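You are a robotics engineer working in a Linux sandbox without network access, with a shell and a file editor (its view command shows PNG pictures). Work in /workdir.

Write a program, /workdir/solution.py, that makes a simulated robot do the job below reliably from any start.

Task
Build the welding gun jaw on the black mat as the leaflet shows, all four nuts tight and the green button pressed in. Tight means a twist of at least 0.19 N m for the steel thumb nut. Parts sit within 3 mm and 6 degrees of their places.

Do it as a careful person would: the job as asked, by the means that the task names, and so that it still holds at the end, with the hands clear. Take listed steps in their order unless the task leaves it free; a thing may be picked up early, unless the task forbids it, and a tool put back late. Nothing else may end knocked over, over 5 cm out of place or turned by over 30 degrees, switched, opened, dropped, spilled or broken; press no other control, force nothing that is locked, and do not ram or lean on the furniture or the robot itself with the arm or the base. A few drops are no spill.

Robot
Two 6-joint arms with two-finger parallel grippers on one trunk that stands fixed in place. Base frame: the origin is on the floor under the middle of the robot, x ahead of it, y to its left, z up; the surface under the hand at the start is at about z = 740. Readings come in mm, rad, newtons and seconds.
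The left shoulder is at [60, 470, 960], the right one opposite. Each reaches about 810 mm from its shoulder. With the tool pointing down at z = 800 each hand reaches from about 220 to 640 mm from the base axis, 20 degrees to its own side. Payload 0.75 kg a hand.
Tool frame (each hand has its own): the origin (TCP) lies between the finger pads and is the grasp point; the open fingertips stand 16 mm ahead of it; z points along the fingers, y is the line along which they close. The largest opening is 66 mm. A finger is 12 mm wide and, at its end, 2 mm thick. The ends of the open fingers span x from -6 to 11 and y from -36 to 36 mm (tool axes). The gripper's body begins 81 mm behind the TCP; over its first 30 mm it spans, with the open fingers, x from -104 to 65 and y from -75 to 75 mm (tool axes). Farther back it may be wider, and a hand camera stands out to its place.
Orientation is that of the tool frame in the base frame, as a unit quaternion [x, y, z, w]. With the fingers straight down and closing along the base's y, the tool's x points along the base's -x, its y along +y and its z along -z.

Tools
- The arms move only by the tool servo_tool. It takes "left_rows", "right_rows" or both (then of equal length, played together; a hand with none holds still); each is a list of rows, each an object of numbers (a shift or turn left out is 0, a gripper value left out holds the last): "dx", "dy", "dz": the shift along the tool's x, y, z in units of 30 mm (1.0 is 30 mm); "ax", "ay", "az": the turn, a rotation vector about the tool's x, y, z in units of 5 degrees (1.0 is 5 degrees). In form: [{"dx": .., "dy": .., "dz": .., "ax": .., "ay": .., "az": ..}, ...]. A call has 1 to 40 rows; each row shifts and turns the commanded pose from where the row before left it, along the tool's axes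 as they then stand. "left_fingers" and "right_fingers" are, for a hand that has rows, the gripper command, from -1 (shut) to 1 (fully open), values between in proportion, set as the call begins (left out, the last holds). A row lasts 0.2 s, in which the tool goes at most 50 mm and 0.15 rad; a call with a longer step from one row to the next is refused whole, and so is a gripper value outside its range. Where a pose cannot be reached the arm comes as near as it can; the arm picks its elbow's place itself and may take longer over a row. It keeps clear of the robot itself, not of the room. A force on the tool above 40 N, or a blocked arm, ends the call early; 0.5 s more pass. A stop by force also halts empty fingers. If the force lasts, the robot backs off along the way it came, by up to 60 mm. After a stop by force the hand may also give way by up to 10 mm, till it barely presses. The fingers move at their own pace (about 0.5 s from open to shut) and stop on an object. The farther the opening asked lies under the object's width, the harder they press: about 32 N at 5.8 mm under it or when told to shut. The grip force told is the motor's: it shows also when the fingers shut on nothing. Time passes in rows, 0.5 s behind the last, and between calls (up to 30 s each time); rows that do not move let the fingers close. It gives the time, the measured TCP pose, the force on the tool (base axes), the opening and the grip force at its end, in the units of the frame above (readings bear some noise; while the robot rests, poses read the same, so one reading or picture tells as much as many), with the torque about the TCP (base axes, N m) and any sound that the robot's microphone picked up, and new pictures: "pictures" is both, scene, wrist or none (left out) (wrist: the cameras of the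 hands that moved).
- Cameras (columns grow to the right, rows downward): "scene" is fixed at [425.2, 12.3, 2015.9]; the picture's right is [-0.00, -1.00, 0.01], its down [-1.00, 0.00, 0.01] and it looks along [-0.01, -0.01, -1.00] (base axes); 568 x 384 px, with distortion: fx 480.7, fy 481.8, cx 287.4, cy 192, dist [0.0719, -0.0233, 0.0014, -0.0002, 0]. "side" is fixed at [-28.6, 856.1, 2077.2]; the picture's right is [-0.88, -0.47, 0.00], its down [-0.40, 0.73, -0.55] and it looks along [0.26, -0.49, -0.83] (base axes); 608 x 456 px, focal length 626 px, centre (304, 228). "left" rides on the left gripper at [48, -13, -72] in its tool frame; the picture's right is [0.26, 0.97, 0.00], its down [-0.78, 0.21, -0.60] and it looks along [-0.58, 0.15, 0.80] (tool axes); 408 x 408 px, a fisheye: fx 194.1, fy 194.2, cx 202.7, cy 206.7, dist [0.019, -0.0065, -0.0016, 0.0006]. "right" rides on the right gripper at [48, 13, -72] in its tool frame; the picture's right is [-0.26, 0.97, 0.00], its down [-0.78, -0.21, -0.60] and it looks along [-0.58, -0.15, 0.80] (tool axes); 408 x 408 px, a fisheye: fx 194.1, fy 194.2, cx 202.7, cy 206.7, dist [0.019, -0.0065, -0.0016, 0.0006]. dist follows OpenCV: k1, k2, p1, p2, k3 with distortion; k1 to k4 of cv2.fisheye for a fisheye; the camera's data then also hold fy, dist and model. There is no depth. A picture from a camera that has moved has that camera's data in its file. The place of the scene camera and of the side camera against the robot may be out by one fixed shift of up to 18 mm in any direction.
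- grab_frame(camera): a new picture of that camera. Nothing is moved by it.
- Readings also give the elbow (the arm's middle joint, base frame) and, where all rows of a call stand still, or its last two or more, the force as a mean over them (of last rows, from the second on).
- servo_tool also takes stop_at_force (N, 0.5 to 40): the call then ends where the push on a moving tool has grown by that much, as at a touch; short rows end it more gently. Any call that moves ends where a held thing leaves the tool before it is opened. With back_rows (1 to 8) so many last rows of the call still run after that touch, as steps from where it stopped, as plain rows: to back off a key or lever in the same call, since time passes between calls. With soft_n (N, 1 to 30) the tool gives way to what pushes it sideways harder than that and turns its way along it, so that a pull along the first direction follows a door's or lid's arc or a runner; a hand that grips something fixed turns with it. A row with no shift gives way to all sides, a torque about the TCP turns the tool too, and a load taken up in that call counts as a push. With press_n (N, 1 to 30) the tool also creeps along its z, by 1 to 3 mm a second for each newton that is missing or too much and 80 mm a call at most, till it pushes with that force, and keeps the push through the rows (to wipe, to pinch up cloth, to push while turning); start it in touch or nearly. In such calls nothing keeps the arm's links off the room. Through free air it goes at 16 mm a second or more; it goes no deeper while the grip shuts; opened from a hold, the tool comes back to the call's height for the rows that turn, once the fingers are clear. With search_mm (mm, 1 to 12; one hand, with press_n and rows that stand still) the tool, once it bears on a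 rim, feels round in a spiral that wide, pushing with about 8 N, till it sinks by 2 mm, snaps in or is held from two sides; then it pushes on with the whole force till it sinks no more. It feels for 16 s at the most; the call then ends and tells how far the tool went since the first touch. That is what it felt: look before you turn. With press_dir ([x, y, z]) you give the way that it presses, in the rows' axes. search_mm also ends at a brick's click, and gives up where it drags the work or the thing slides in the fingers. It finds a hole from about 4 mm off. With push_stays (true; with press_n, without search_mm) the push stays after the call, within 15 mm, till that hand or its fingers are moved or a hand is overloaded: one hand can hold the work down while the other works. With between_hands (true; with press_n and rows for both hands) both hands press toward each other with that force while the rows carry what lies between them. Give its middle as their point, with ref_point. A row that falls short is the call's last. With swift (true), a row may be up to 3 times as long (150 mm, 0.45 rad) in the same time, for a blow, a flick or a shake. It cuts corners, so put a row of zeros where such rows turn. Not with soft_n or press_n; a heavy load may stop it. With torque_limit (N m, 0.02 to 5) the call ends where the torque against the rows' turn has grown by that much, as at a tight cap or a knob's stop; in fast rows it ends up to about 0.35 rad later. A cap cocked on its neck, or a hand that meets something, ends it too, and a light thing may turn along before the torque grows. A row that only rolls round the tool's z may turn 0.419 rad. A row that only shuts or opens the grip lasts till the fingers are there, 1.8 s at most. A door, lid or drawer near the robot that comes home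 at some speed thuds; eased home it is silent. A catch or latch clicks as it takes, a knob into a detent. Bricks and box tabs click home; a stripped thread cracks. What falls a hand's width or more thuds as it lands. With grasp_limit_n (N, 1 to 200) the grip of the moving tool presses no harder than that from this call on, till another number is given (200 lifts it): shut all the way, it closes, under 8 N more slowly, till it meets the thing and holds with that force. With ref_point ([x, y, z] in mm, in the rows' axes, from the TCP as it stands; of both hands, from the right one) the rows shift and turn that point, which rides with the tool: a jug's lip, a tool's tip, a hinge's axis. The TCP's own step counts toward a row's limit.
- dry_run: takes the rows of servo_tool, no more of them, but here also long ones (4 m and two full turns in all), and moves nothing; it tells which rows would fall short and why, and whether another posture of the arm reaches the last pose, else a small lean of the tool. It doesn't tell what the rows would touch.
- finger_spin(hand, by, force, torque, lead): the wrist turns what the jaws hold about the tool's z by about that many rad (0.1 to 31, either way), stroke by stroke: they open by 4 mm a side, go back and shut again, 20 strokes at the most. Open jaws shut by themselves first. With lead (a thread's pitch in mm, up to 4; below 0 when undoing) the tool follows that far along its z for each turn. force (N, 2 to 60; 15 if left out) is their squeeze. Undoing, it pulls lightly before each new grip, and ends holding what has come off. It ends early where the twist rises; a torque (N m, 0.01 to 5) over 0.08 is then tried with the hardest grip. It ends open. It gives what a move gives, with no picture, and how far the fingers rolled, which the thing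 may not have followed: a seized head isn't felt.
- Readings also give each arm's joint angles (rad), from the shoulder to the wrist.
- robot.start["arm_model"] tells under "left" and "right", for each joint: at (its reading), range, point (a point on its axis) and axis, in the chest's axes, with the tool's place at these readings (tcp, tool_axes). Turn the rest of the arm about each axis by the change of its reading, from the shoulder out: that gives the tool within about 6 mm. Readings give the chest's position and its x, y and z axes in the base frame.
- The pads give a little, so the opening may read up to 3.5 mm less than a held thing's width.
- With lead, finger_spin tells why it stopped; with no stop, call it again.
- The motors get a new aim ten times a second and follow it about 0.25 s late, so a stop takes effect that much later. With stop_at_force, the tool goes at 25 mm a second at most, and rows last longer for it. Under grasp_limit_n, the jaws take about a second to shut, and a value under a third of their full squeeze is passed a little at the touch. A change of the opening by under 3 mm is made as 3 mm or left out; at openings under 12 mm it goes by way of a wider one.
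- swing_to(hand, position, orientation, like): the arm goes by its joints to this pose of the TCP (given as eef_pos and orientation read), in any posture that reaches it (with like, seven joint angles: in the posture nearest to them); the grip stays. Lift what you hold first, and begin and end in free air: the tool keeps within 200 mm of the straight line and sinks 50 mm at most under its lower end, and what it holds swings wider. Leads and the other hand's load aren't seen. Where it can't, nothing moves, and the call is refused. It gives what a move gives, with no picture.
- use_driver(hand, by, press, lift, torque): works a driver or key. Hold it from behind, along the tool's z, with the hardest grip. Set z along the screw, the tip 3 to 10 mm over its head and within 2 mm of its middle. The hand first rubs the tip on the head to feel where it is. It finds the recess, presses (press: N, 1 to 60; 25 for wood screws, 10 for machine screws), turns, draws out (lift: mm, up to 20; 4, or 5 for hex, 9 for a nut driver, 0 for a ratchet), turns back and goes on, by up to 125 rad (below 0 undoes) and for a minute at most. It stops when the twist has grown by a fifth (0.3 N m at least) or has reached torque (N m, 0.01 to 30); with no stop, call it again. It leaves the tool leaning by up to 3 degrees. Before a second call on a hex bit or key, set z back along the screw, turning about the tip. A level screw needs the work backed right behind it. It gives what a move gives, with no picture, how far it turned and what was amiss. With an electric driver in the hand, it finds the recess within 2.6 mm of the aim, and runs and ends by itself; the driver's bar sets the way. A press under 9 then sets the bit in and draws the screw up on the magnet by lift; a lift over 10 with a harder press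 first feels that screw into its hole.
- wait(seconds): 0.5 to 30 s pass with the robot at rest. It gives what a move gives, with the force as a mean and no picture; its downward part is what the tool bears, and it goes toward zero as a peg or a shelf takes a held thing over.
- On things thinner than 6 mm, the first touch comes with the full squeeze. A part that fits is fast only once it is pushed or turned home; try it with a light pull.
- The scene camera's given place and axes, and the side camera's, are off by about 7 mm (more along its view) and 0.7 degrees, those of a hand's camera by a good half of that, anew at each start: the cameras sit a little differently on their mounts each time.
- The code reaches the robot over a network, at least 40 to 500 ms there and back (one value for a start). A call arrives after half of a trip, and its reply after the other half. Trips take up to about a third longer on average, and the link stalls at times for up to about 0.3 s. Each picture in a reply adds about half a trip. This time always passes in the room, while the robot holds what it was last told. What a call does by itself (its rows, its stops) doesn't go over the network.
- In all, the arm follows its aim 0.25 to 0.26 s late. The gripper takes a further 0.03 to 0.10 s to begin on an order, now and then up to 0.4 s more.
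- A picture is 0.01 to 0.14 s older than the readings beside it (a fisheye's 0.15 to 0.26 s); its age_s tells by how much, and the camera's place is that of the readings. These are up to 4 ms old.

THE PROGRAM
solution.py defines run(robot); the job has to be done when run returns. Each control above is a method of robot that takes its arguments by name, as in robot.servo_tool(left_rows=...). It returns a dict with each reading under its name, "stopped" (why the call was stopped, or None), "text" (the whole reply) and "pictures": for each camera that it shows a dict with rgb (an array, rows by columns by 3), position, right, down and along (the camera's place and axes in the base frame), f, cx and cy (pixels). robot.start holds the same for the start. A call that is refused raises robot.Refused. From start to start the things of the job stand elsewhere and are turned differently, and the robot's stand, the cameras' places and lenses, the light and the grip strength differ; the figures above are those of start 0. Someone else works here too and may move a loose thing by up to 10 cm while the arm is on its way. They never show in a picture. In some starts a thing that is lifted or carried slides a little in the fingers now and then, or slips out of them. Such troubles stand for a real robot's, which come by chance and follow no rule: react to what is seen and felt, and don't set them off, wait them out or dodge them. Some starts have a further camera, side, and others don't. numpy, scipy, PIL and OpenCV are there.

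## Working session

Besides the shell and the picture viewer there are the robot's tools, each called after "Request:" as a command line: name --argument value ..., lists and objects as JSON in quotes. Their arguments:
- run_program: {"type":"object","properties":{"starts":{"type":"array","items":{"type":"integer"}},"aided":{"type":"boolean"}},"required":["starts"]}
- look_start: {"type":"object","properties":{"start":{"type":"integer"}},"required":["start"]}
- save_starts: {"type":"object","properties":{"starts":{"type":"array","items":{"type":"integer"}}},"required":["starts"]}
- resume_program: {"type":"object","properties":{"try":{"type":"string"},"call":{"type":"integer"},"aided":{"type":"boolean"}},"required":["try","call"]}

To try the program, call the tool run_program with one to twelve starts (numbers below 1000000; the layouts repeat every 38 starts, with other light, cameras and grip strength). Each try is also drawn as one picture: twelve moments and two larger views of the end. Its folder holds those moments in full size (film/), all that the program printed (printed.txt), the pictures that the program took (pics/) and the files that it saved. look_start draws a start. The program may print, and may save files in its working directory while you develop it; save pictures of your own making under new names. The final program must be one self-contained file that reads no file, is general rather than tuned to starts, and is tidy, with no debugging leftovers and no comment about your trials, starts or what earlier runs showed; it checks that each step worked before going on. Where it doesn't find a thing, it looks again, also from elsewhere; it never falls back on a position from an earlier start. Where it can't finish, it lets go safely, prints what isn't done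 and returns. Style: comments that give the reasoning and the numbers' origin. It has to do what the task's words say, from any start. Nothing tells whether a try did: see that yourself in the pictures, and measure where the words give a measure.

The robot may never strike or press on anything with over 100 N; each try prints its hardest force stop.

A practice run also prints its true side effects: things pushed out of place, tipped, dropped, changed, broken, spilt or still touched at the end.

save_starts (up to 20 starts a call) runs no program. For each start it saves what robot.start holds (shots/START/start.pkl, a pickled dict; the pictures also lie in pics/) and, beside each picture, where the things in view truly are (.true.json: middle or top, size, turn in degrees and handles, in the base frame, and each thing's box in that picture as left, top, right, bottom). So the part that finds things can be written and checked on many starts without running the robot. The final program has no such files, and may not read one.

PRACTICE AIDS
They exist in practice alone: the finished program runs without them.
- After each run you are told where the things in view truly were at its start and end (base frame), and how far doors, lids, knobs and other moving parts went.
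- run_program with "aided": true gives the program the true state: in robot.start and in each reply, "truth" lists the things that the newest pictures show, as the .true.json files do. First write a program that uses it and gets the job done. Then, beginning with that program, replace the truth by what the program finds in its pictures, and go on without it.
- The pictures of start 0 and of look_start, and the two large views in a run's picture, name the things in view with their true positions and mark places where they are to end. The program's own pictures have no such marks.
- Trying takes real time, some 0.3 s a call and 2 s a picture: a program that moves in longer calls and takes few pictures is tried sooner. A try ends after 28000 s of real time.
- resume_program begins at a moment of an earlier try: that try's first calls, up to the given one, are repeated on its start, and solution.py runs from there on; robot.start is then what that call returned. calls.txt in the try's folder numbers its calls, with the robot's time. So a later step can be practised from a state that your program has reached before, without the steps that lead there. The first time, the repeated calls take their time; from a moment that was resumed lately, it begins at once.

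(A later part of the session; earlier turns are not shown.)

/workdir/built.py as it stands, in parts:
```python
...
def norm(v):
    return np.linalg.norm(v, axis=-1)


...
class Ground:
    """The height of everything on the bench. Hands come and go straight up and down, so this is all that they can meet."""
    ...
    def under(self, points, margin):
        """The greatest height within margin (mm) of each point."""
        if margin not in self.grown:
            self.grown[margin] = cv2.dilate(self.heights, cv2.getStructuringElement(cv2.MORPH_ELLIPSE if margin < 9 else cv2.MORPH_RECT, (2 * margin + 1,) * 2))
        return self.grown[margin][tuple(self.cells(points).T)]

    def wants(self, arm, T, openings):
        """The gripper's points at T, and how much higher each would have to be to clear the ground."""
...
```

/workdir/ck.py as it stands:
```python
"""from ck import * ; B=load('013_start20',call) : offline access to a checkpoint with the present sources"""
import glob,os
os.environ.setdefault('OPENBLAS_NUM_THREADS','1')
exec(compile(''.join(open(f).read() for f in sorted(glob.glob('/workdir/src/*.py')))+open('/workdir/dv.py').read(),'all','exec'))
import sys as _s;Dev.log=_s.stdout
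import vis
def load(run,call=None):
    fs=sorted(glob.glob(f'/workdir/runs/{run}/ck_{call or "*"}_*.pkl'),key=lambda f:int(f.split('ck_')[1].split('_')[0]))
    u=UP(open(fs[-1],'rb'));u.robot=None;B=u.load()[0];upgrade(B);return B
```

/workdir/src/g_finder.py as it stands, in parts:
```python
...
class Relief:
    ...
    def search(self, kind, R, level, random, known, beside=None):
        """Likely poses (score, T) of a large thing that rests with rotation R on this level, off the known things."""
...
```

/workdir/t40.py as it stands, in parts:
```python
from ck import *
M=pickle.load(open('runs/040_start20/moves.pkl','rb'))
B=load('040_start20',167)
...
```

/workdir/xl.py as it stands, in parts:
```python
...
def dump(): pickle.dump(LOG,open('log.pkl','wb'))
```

```bash
cd /workdir; cat > t42.py <<'E'
from ck import *
B=load('040_start20',167);arms={a.side:a for a in B.arms}
D=[]
for f in glob.glob('runs/041_*/guard.pkl'): D+=pickle.load(open(f,'rb'))
from collections import Counter
print(Counter(re.sub('[0-9.,-]+ ?','',t.split('(')[-1])[:70] for _,_,t in D).most_common(6))
S=[]
for side,way,t in D:
    m=re.search(r'row (\d+): the arm would meet the robot',t);f=re.search(r'fall short: row (\d+)',t)
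    if f and int(f[1])<=9: continue
    if f and not m: continue
    k=int(f[1])-1 if f else None
    S.append((side,way[k-1] if f else way[-1],bool(f)))   # last clear pose
pickle.dump(S,open('guard_s.pkl','wb'))
G=Ground([])
res=[]
for side,T,hit in S:
    a=arms[side];pts,w=G.wants(a,T,(66,));w=np.where(G.under(pts,7)>745,w,-200);res.append((w.max(),hit))
res=np.array(res);print(len(S),res[:,1].sum())
print('hit: wanted pct',np.percentile(res[res[:,1]>0,0],[0,5,25,50,75,95,100]));print('clear',np.percentile(res[res[:,1]==0,0],[50,75,90,95,100]))
for (side,T,hit),(w,_) in zip(S,res):
    if hit and w<-40: print(side,T[:3,3].round(),'z',T[:3,2].round(2),'x',T[:3,0].round(2),round(w))
E
python3 t42.py | head -60
```

```text
[("row : the arm would meet the robot's body; short by mm and rad; no cle", 406), ('every row is in reach', 370), ("row : the arm would meet the robot's body; short by mm and rad; anothe", 4)]
751 381.0
hit: wanted pct [-200.    -34.42   -9.79   -0.6     7.68   25.21  114.54]
clear [-200.   -200.     13.9    19.87  114.09]
left [200. 436. 840.] z [-0.14 -0.61 -0.78] x [-0.99  0.16  0.04] -43
right [222. -86. 792.] z [-0.31  0.33 -0.89] x [-0.19  0.9   0.4 ] -49
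left [192. 477. 848.] z [-0.62  0.09 -0.78] x [-0.78 -0.03  0.62] -95
right [ 212. -249.  840.] z [-0.55  0.44 -0.71] x [-0.42  0.59  0.69] -96
left [186. 367. 856.] z [-0.66  0.15 -0.73] x [ 0.75  0.09 -0.66] -95
left [226. 109. 776.] z [-0.22 -0.04 -0.97] x [-0.66  0.74  0.12] -200
left [242. 537. 844.] z [ 0.08  0.42 -0.9 ] x [ 0.99 -0.17  0.01] -48
left [252. 227. 756.] z [-0.03  0.04 -1.  ] x [ 0.21 -0.98 -0.05] -200
left [190. 115. 848.] z [-0.53  0.1  -0.84] x [ 0.83 -0.14 -0.54] -92
right [196. -84. 836.] z [-0.23 -0.27 -0.93] x [-0.96  0.23  0.17] -54
right [ 251. -354.  764.] z [-0.01 -0.07 -1.  ] x [-0.06  1.   -0.07] -200
```

```bash
cd /workdir && cat > t43.py <<'E'
from ck import *
from scipy.optimize import least_squares
B=load('040_start20',167);arms={a.side:a for a in B.arms}
S=pickle.load(open('guard_s.pkl','rb'))
T=np.array([s[1] for s in S]);hit=np.array([s[2] for s in S]);sg=np.array([1 if s[0]=='left' else -1 for s in S])
T[hit,2,3]-=2
def sdbox(p,lo,hi):
    d=np.maximum(np.array(lo)-p,p-np.array(hi));return norm(np.maximum(d,0))+np.minimum(d.max(-1),0)
def boxpts(x0,x1,y,z0,z1,n=(3,7,2)):
    return np.array(list(itertools.product(np.linspace(x0,x1,n[0]),np.linspace(-y,y,n[1]),np.linspace(z0,z1,n[2]))))
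names='X1 Z1 X2 W2 Z2 R rx0 rx1 ry rz mx my mz cx cy cz cr fy fx0 fx1 Z0'.split()
p0=np.array([168,834,168,175,850,80,-23,23,75,-81,-108,24,-78,55,13,-85,22,60,-22,20,770.])
def dist(p,parts=False):
    X1,Z1,X2,W2,Z2,R,rx0,rx1,ry,rz,mx,my,mz,cx,cy,cz,cr,fy,fx0,fx1,Z0=p
    groups=[boxpts(rx0,rx1,ry,rz-30,rz),boxpts(mx,-23,my,mz-60,mz,(4,3,2)),np.array([[cx,-cy,cz]]),np.vstack([boxpts(fx0*s-1.5*(1-s),fx1*s+8*(1-s),35+(fy-35)*s,17.8-58*s,17.8-58*s,(2,2,1)) for s in np.linspace(0,1,5)]+[boxpts(fx0,fx1,fy,-75,-50,(2,2,3))])]
    out=[]
    for k,g in enumerate(groups):
        g=np.repeat(g[None],len(T),0);g[:,:,1]*=sg[:,None]
        P=np.einsum('nij,nkj->nki',T[:,:3,:3],g)+T[:,None,:3,3];P[...,1]=abs(P[...,1])
        d=np.stack([sdbox(P,(-300,-700,Z0),(X1,700,Z1)),sdbox(P,(-300,470-W2,Z0),(X2,470+W2,Z2)),norm(P[...,:2]-(60,470))-R],-1).min(1)
        out.append(d-(cr if k==2 else 0))
    out=np.concatenate(out,1)
    return out if parts else out.min(1)
res=lambda p:np.r_[np.where(hit,dist(p),np.minimum(dist(p),0)),0.03*(p-p0)]
best=None
for i in range(6):
    r=least_squares(res,p0+np.random.default_rng(i).normal(size=len(p0))*8*(i>0),loss='soft_l1',f_scale=2,diff_step=1e-3,max_nfev=40)
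    if best is None or r.cost<best.cost: best=r
    print(round(r.cost))
print(dict(zip(names,best.x.round().astype(int).tolist())))
d=dist(best.x);print(np.percentile(d[hit],[0,5,25,50,75,95,100]),np.percentile(d[~hit],[0,2,5,10]))
print(np.bincount(dist(best.x,True)[hit].argmin(1),minlength=12).reshape(4,3))
for i in np.argsort(-d*hit)[:8]: print(S[i][0],T[i,:3,3].round(),'z',T[i,:3,2].round(2),'x',T[i,:3,0].round(2),d[i].round())
E
python3 t43.py
```

```text
604
542
573
575
601
570
{'X1': 179, 'Z1': 833, 'X2': 143, 'W2': 164, 'Z2': 833, 'R': 89, 'rx0': -32, 'rx1': 12, 'ry': 77, 'rz': -72, 'mx': -101, 'my': 17, 'mz': -93, 'cx': 46, 'cy': 17, 'cz': -85, 'cr': 15, 'fy': 59, 'fx0': -27, 'fx1': 23, 'Z0': 824}
[-22.52  -2.51  -0.97  -0.2    0.98   3.39  12.69] [-3.16 -0.47  1.19  4.36]
[[ 24   0   7]
 [ 29   0   8]
 [ 24   0   1]
 [288   0   0]]
left [290. 386. 814.] z [ 0.18 -0.61 -0.77] x [ 0.96  0.29 -0.01] 13.0
right [ 215. -354.  766.] z [-0.44  0.37 -0.82] x [ 0.79  0.59 -0.16] 9.0
left [287. 433. 754.] z [ 0.06  0.19 -0.98] x [ 0.98 -0.19  0.02] 7.0
left [219. 486. 842.] z [-0.04 -0.29 -0.96] x [-0.66  0.73 -0.19] 7.0
right [ 226. -476.  838.] z [-0.04  0.6  -0.8 ] x [0.54 0.69 0.49] 6.0
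right [ 249. -500.  806.] z [-0.03  0.16 -0.99] x [ 1.   -0.07 -0.04] 5.0
right [ 221. -460.  842.] z [-0.04 -0.2  -0.98] x [-0.68 -0.72  0.17] 5.0
right [ 253. -368.  814.] z [ 0.32 -0.33 -0.89] x [0.77 0.64 0.04] 5.0
```

```bash
cd /workdir && cat src/f_eyes.py src/d_belief.py ed.py
```

```text
# ----------------------------------------------------------------------------------------------
# Following known things in the hand cameras' pictures
# ----------------------------------------------------------------------------------------------
RESTING = spread((0, 0, 0.3), (0.15, 0.15, 0))  # what is open about the height and lean of a thing on a level top
FINGER_KINDS = {side: Kind("finger", shape.pieces) for side, shape in FINGERS.items()}


class Scene(Belief):
    def __init__(self):
        super().__init__()
        self.things, self.views = [], []

    def put(self, kind, T, covariance, parent=None):
        self.things.append(Thing(self, kind, T, covariance, parent))
        return self.things[-1]

    def forget(self, thing):
        self.things.remove(thing)
        self.remove(thing)

    def all(self, *kinds):
        return [thing for thing in self.things if thing.kind in kinds]

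    def one(self, kind):
        return next(iter(self.all(kind)), None)

    def take(self, arm, picture):
        """Makes a view of a picture from this arm's camera at its present pose."""
        view = View(picture)
        view.arm, view.q, view.width, view.frame = arm, arm.q, arm.width, self.snapshot(arm.camera)
        self.screen(view)
        self.views.append(view)
        return view

    def screen(self, view):
        back = inverse(view.arm.camera.local)
        view.screens = [(shape, back @ T, 0.8) for shape, T in view.arm.pieces(view.width)[:3]]

    def drop_views(self):
        """Pictures hold only until something is moved."""
        while self.views:
            self.remove(self.views.pop().frame)

    def sightings(self, view, things, farthest=430, least=6):
        """(view, thing, lines) for those of things that show enough in a view."""
        things = [t for t in things if norm(t.middle - view.eye) < farthest + t.shape.radius]
        tables = [view.lines_of(t.shape, t.T) for t in things]
        tables = [some(lines, norm(lines["points"] - view.eye) < farthest) for lines in tables]
        if not tables:
            return []
        others = [(t.shape, t.T) for t in self.things if t.kind is not MAT]
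        seen = view.sees(np.vstack([lines["points"] for lines in tables]), others)
        parts = np.split(seen, np.cumsum([len(lines["points"]) for lines in tables])[:-1])
        return [(view, t, some(lines, ok)) for t, lines, ok in zip(things, tables, parts) if ok.sum() >= least]

    def fit(self, views, things, width=1.0, **limits):
        """The best match of things to views, or None if none of them shows."""
        sightings = [s for view in views for s in self.sightings(view, [t for t in things if t not in view.used], **limits)]
        if not sightings:
            return None
        match = Match(self, sightings)
        match.search(width)
        return match.refine()

    def calibrate(self, views):
        """Finds a camera's true place on its hand from the fingers' outlines in its pictures."""
        arm = views[0].arm
        for attempt in range(3):
            fingers, sightings = [], []
            for view in views:
                view.screens = []
                pair = [Thing(self, FINGER_KINDS[s], inverse(arm.camera.local) @ pose((0, s * view.width / 2, 0)), np.zeros((6, 6)), view.frame)
                        for s in (1, -1)]
                for finger in pair:
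                    # The finger is exactly known on the tool, so against the camera it has the mount's error.
                    against = arm.tool.slopes_against(arm.camera)
                    lever = arm.tool.T[:3, :3] @ (arm.camera.local @ finger.local)[:3, 3]
                    self.replace(finger, both(arm.camera.T[:3, :3].T) @ carry(lever) @ against)
                    lines = view.lines_of(finger.shape, finger.T)
                    axes = (view.T @ inverse(arm.camera.local))[:3, :3]
                    outward, height = lines["outward"] @ axes, apply(inverse(finger.T), lines["points"])[:, 2]
                    # Only the blade's and the knuckle's outlines stand against the bench.
                    clear = lines["outline"] & ((lines["piece"] == 0) & (height > -30) | (lines["piece"] == 1) & (outward[:, [0, 2]] > 0).all(1))
                    clear[clear] = view.sees(lines["points"][clear], [(f.shape, f.T) for f in pair])
                    sightings.append((view, finger, some(lines, clear)))
                fingers += pair
            match = Match(self, sightings)
            match.search(1.0 + 0.2 * attempt)
            good = match.refine((2.5, 2, 1.5, 1, 0.8, 0.6)).share() > 0.62
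            if good:
                match.keep()
                arm.camera.prior = self.P[arm.camera.slot, arm.camera.slot].copy()
            for finger in fingers:
                self.remove(finger)
            for view in views:
                self.screen(view)
                view.used -= set(fingers)
            if good:
                return match.share()
        return 0

    def steady(self, view, leave_out=()):
        """Corrects a view's pose (and with it the arm's) by the things that are known for sure."""
        things = [t for t in self.things if t.sure and t not in leave_out]
        for width in (1.0, 1.6):
            match = self.fit([view], things, width)
            if match is None:
                return False
            # A thing that has been moved, or is mostly hidden by something unknown, has to stay out of it.
            agreeing = [s for s in match.sightings if match.share(s[1]) > 0.35]
            if match.share() > 0.4 and agreeing:
                if len(agreeing) < len(match.sightings):
                    steps = [step for step, s in zip(match.steps.reshape(-1, 6), match.sightings) if match.share(s[1]) > 0.35]
                    match = Match(self, agreeing)
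                    match.steps = np.concatenate(steps)
                    match.lay()
                    match.refine((0.8, 0.6))
                match.keep()
                return match
        return False


# ----------------------------------------------------------------------------------------------
# What is known: one Kalman filter over the arms' errors, the cameras' mounts and all things' poses
# ----------------------------------------------------------------------------------------------
def spread(mm, degrees):
    """Covariance of a pose from standard deviations (one number or three each)."""
    return np.diag(np.r_[np.broadcast_to(mm, 3), np.broadcast_to(degrees, 3) * DEG] ** 2)


def carry(lever):
    """Takes a small shift and turn at one point of a body to the point lever away."""
    M = np.eye(6)
    M[:3, 3:] = -cross_matrix(lever)
    return M


def both(R):
    return np.kron(np.eye(2), R)


class Frame:
    """An uncertain pose, given in a parent frame or in the base frame."""

    def __init__(self, belief, T, covariance, parent=None):
        self.belief, self.local, self.parent = belief, T, parent
        belief.add(self, covariance)

    @property
    def T(self):
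        return self.local if self.parent is None else self.parent.T @ self.local

    def absorb(self, step):
        self.local = nudged(self.local, step)

    def slopes(self):
        """Shift and turn of this frame in the base frame for a step in the filter's state."""
        if self.parent is None:
            J = np.zeros((6, len(self.belief.P)))
            J[:, self.slot] = np.eye(6)
            return J
        outer = self.parent.T
        J = carry(outer[:3, :3] @ self.local[:3, 3]) @ self.parent.slopes()
        J[:, self.slot] += both(outer[:3, :3])
        return J

    def slopes_against(self, other):
        return self.slopes() - carry(self.T[:3, 3] - other.T[:3, 3]) @ other.slopes()

    def hang_on(self, parent):
        """From now on this frame moves with parent (None: it stays where it is)."""
        T = self.T
        J = self.slopes() if parent is None else both(parent.T[:3, :3].T) @ self.slopes_against(parent)
        self.belief.replace(self, J)
        self.local, self.parent = T if parent is None else inverse(parent.T) @ T, parent

    def loosen(self, covariance):
        self.belief.P[self.slot, self.slot] += covariance

    def reset(self, T, covariance, parent=None):
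        self.belief.replace(self, np.zeros((6, len(self.belief.P))))
        self.local, self.parent = T, parent
        self.loosen(covariance)


class Thing(Frame):
    def __init__(self, belief, kind, T, covariance, parent=None):
        super().__init__(belief, T, covariance, parent)
        self.kind, self.shape = kind, kind.shape
        self.sure = True  # its pose is good enough to steady a picture by
        self.doubtful = False  # it may be a chance likeness
        self.built = False

    @property
    def middle(self):
        return apply(self.T, self.shape.middle)

    @property
    def cloud(self):
        return apply(self.T, self.shape.cloud)

    def wobble(self, mm, degrees):
        """A covariance for this thing; a turned part's spin about its own axis never shows, so it gets none."""
        keep = np.eye(6)
        if self.kind.profile:
            keep[3:, 3:] -= np.outer(self.local[:3, 2], self.local[:3, 2])
        return keep @ spread(mm, degrees) @ keep


class Belief:
    def __init__(self):
        self.P = np.zeros((0, 0))
        self.members = []
        self.random = np.random.default_rng(0)

    def add(self, member, covariance):
        n = len(self.P)
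        member.slot, member.prior = slice(n, n + len(covariance)), covariance
        self.P = np.pad(self.P, (0, len(covariance)))
        self.P[member.slot, member.slot] = covariance
        self.members.append(member)

    def remove(self, member):
        self.members.remove(member)
        keep = np.delete(np.arange(len(self.P)), member.slot)
        self.P, n = self.P[np.ix_(keep, keep)], 0
        for other in self.members:
            size = other.slot.stop - other.slot.start
            other.slot, n = slice(n, n + size), n + size

    def replace(self, member, J):
        """The member's error becomes J times the present state's."""
        rows = J @ self.P
        rows[:, member.slot] = rows @ J.T
        self.P[member.slot], self.P[:, member.slot] = rows, rows.T

    def absorb(self, step):
        for member in self.members:
            member.absorb(step[member.slot])

    def observe(self, J, miss, sigma):
        """A direct measurement: J times the state's error equals miss, give or take sigma."""
        PJ = self.P @ J.T
        gain = np.linalg.solve(J @ PJ + np.diag(np.broadcast_to(sigma, len(J)) ** 2), PJ.T).T
        self.P -= gain @ PJ.T
        self.absorb(gain @ miss)

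    def snapshot(self, frame):
        """A new frame that keeps frame's present pose, and still gains from all that is learned later."""
        copy = Frame(self, np.eye(4), np.zeros((6, 6)), frame)
        copy.hang_on(None)
        return copy


class Match:
    """Fits the lines of some things to the edges in some pictures; keep() then teaches the filter.

    sightings: (view, thing, lines) triples. The unknowns are the shift and turn of each thing
    against each view, with the covariance that the filter gives them.
    """
    FLOOR = spread(0.12, 0.12)  # what lens and model errors leave open, however many edges agree

    def __init__(self, belief, sightings):
        self.belief, self.sightings = belief, sightings
        self.A = np.vstack([thing.slopes_against(view.frame) for view, thing, _ in sightings])
        self.C = self.A @ belief.P @ self.A.T
        self.steps = np.zeros(len(self.A))
        self.lay()

    def lay(self):
        """Projects the lines as the present steps have them."""
        self.laid = []
        for (view, thing, lines), step in zip(self.sightings, self.steps.reshape(-1, 6)):
            R, origin = rot(step[3:]), thing.T[:3, 3]
            arms = (lines["points"] - origin) @ R.T
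            at, normals, g = view.across(origin + step[:3] + arms, lines["tangents"] @ R.T)
            # Points closer than 3 px see the same pixels; inner edges are fainter than outlines.
            weights = np.minimum(1, norm(g)) * np.where(lines["outline"], 1, 0.7)
            self.laid.append((view, at, normals, np.c_[g, np.cross(arms, g)], weights))

    def search(self, width=1.0):
        """Random search through all that the covariance allows, narrowing round the best draws."""
        values, vectors = np.linalg.eigh(self.C * width ** 2)
        L = vectors * np.sqrt(np.maximum(values, 0))
        G = np.vstack([J @ L[6 * k:6 * k + 6] for k, (*_, J, _) in enumerate(self.laid)])
        _, sizes, basis = np.linalg.svd(G / np.sqrt(len(G)), full_matrices=False)
        basis = basis[sizes > 0.25][:12]
        if not len(basis) or norm(sizes) < 0.7:
            return
        G, reach = G @ basis.T, int(np.clip(3 * norm(sizes) + 3, 6, 36))
        pick = self.belief.random.permutation(len(G))[:500]
        offsets, clarity, weights = (np.concatenate(c)[pick] for c in zip(*(
            (*view.edges_near(at, normals, reach, 7), w) for view, at, normals, _, w in self.laid)))
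        G, grid = G[pick].astype(np.float32), np.arange(-2 * reach, 2 * reach + 1, dtype=np.float32) / 2
        elite = np.zeros((1, len(basis)))
        blurs = np.geomspace(np.clip(norm(sizes) / 3, 1, 3), 0.8, 5)
        for blur, count, jitter in zip(blurs, (2500, 900, 700, 500, 400), (1, 0.3, 0.15, 0.08, 0.04)):
            merit = (clarity[..., None] * np.exp(-0.5 * ((offsets[..., None] - grid) / blur) ** 2)).max(1)
            merit = (merit - merit.mean(1, keepdims=True)) * weights[:, None]
            draws = elite[np.arange(count) % len(elite)] + self.belief.random.normal(size=(count, len(basis))) * np.minimum(
                1, jitter * sizes[0] / sizes[:len(basis)]) ** 0.5 * jitter ** 0.5
            draws[:len(elite)] = elite
            cells = np.clip(np.rint(2 * draws.astype(np.float32) @ G.T).astype(np.int32) + 2 * reach, 0, 4 * reach)
            scores = merit[np.arange(len(G)), cells].sum(1) - 0.6 * (draws ** 2).sum(1)
            elite = draws[np.argsort(-scores)[:int(4 + 16 * jitter)]]
        self.steps = L @ basis.T @ elite[0]
        self.lay()

    def refine(self, blurs=(1.6, 1.2, 0.8, 0.6)):
        """Gauss-Newton steps on the nearest clear edges, those far off counting less and less."""
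        size = len(self.C)
        for blur in blurs:
            self.H, self.b, self.support = np.zeros((size, size)), np.zeros(size), []
            for k, (view, at, normals, J, weights) in enumerate(self.laid):
                offsets, clarity = view.edges_near(at, normals, 4, 3)
                best = (clarity * np.exp(-0.125 * (offsets / blur) ** 2)).argmax(1)[:, None]
                miss, clarity = (np.take_along_axis(a, best, 1)[:, 0] for a in (offsets, clarity))
                w = weights * clarity / (1 + (miss / blur) ** 2) ** 2 / 0.6 ** 2
                cell = slice(6 * k, 6 * k + 6)
                H, b = J.T @ (J * w[:, None]), J.T @ (w * (miss + J @ self.steps[cell]))
                soften = np.linalg.inv(np.eye(6) + H @ self.FLOOR)
                self.H[cell, cell], self.b[cell] = soften @ H, soften @ b
                self.support.append((weights @ (clarity * (abs(miss) < 1.2)), weights.sum()))
            self.pull = np.linalg.solve(np.eye(size) + self.H @ self.C, self.b)
            self.steps = self.C @ self.pull
            self.lay()
        return self

    def share(self, thing=None):
        """The share of the lines (of one thing) that have a clear edge on them."""
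        found, total = np.sum([s for s, (_, t, _) in zip(self.support, self.sightings) if thing in (None, t)], 0)
        return found / (total + 1e-9)

    def surprise(self):
        """How many standard deviations the fit lies from what was believed."""
        return np.sqrt(max(self.pull @ self.steps, 0))

    def keep(self):
        PA = self.belief.P @ self.A.T
        P = self.belief.P - PA @ np.linalg.solve(np.eye(len(self.C)) + self.H @ self.C, self.H) @ PA.T
        self.belief.P = (P + P.T) / 2
        self.belief.absorb(PA @ self.pull)
        for view, thing, _ in self.sightings:
            view.used.add(thing)
def sub(p,a,b,n=1):
    p=p if '/' in p or p.endswith('.py') else __import__('glob').glob(f'/workdir/src/{p}_*.py')[0]
    s=open(p).read();assert s.count(a)>=1,(p,a);assert n==0 or s.count(a)==1,('many',p,a);open(p,'w').write(s.replace(a,b))
def between(p,a,b,new):
    p=p if '/' in p or p.endswith('.py') else __import__('glob').glob(f'/workdir/src/{p}_*.py')[0]
    s=open(p).read();i=s.index(a);j=s.index(b,i) if b else len(s);open(p,'w').write(s[:i]+new+s[j:])
```

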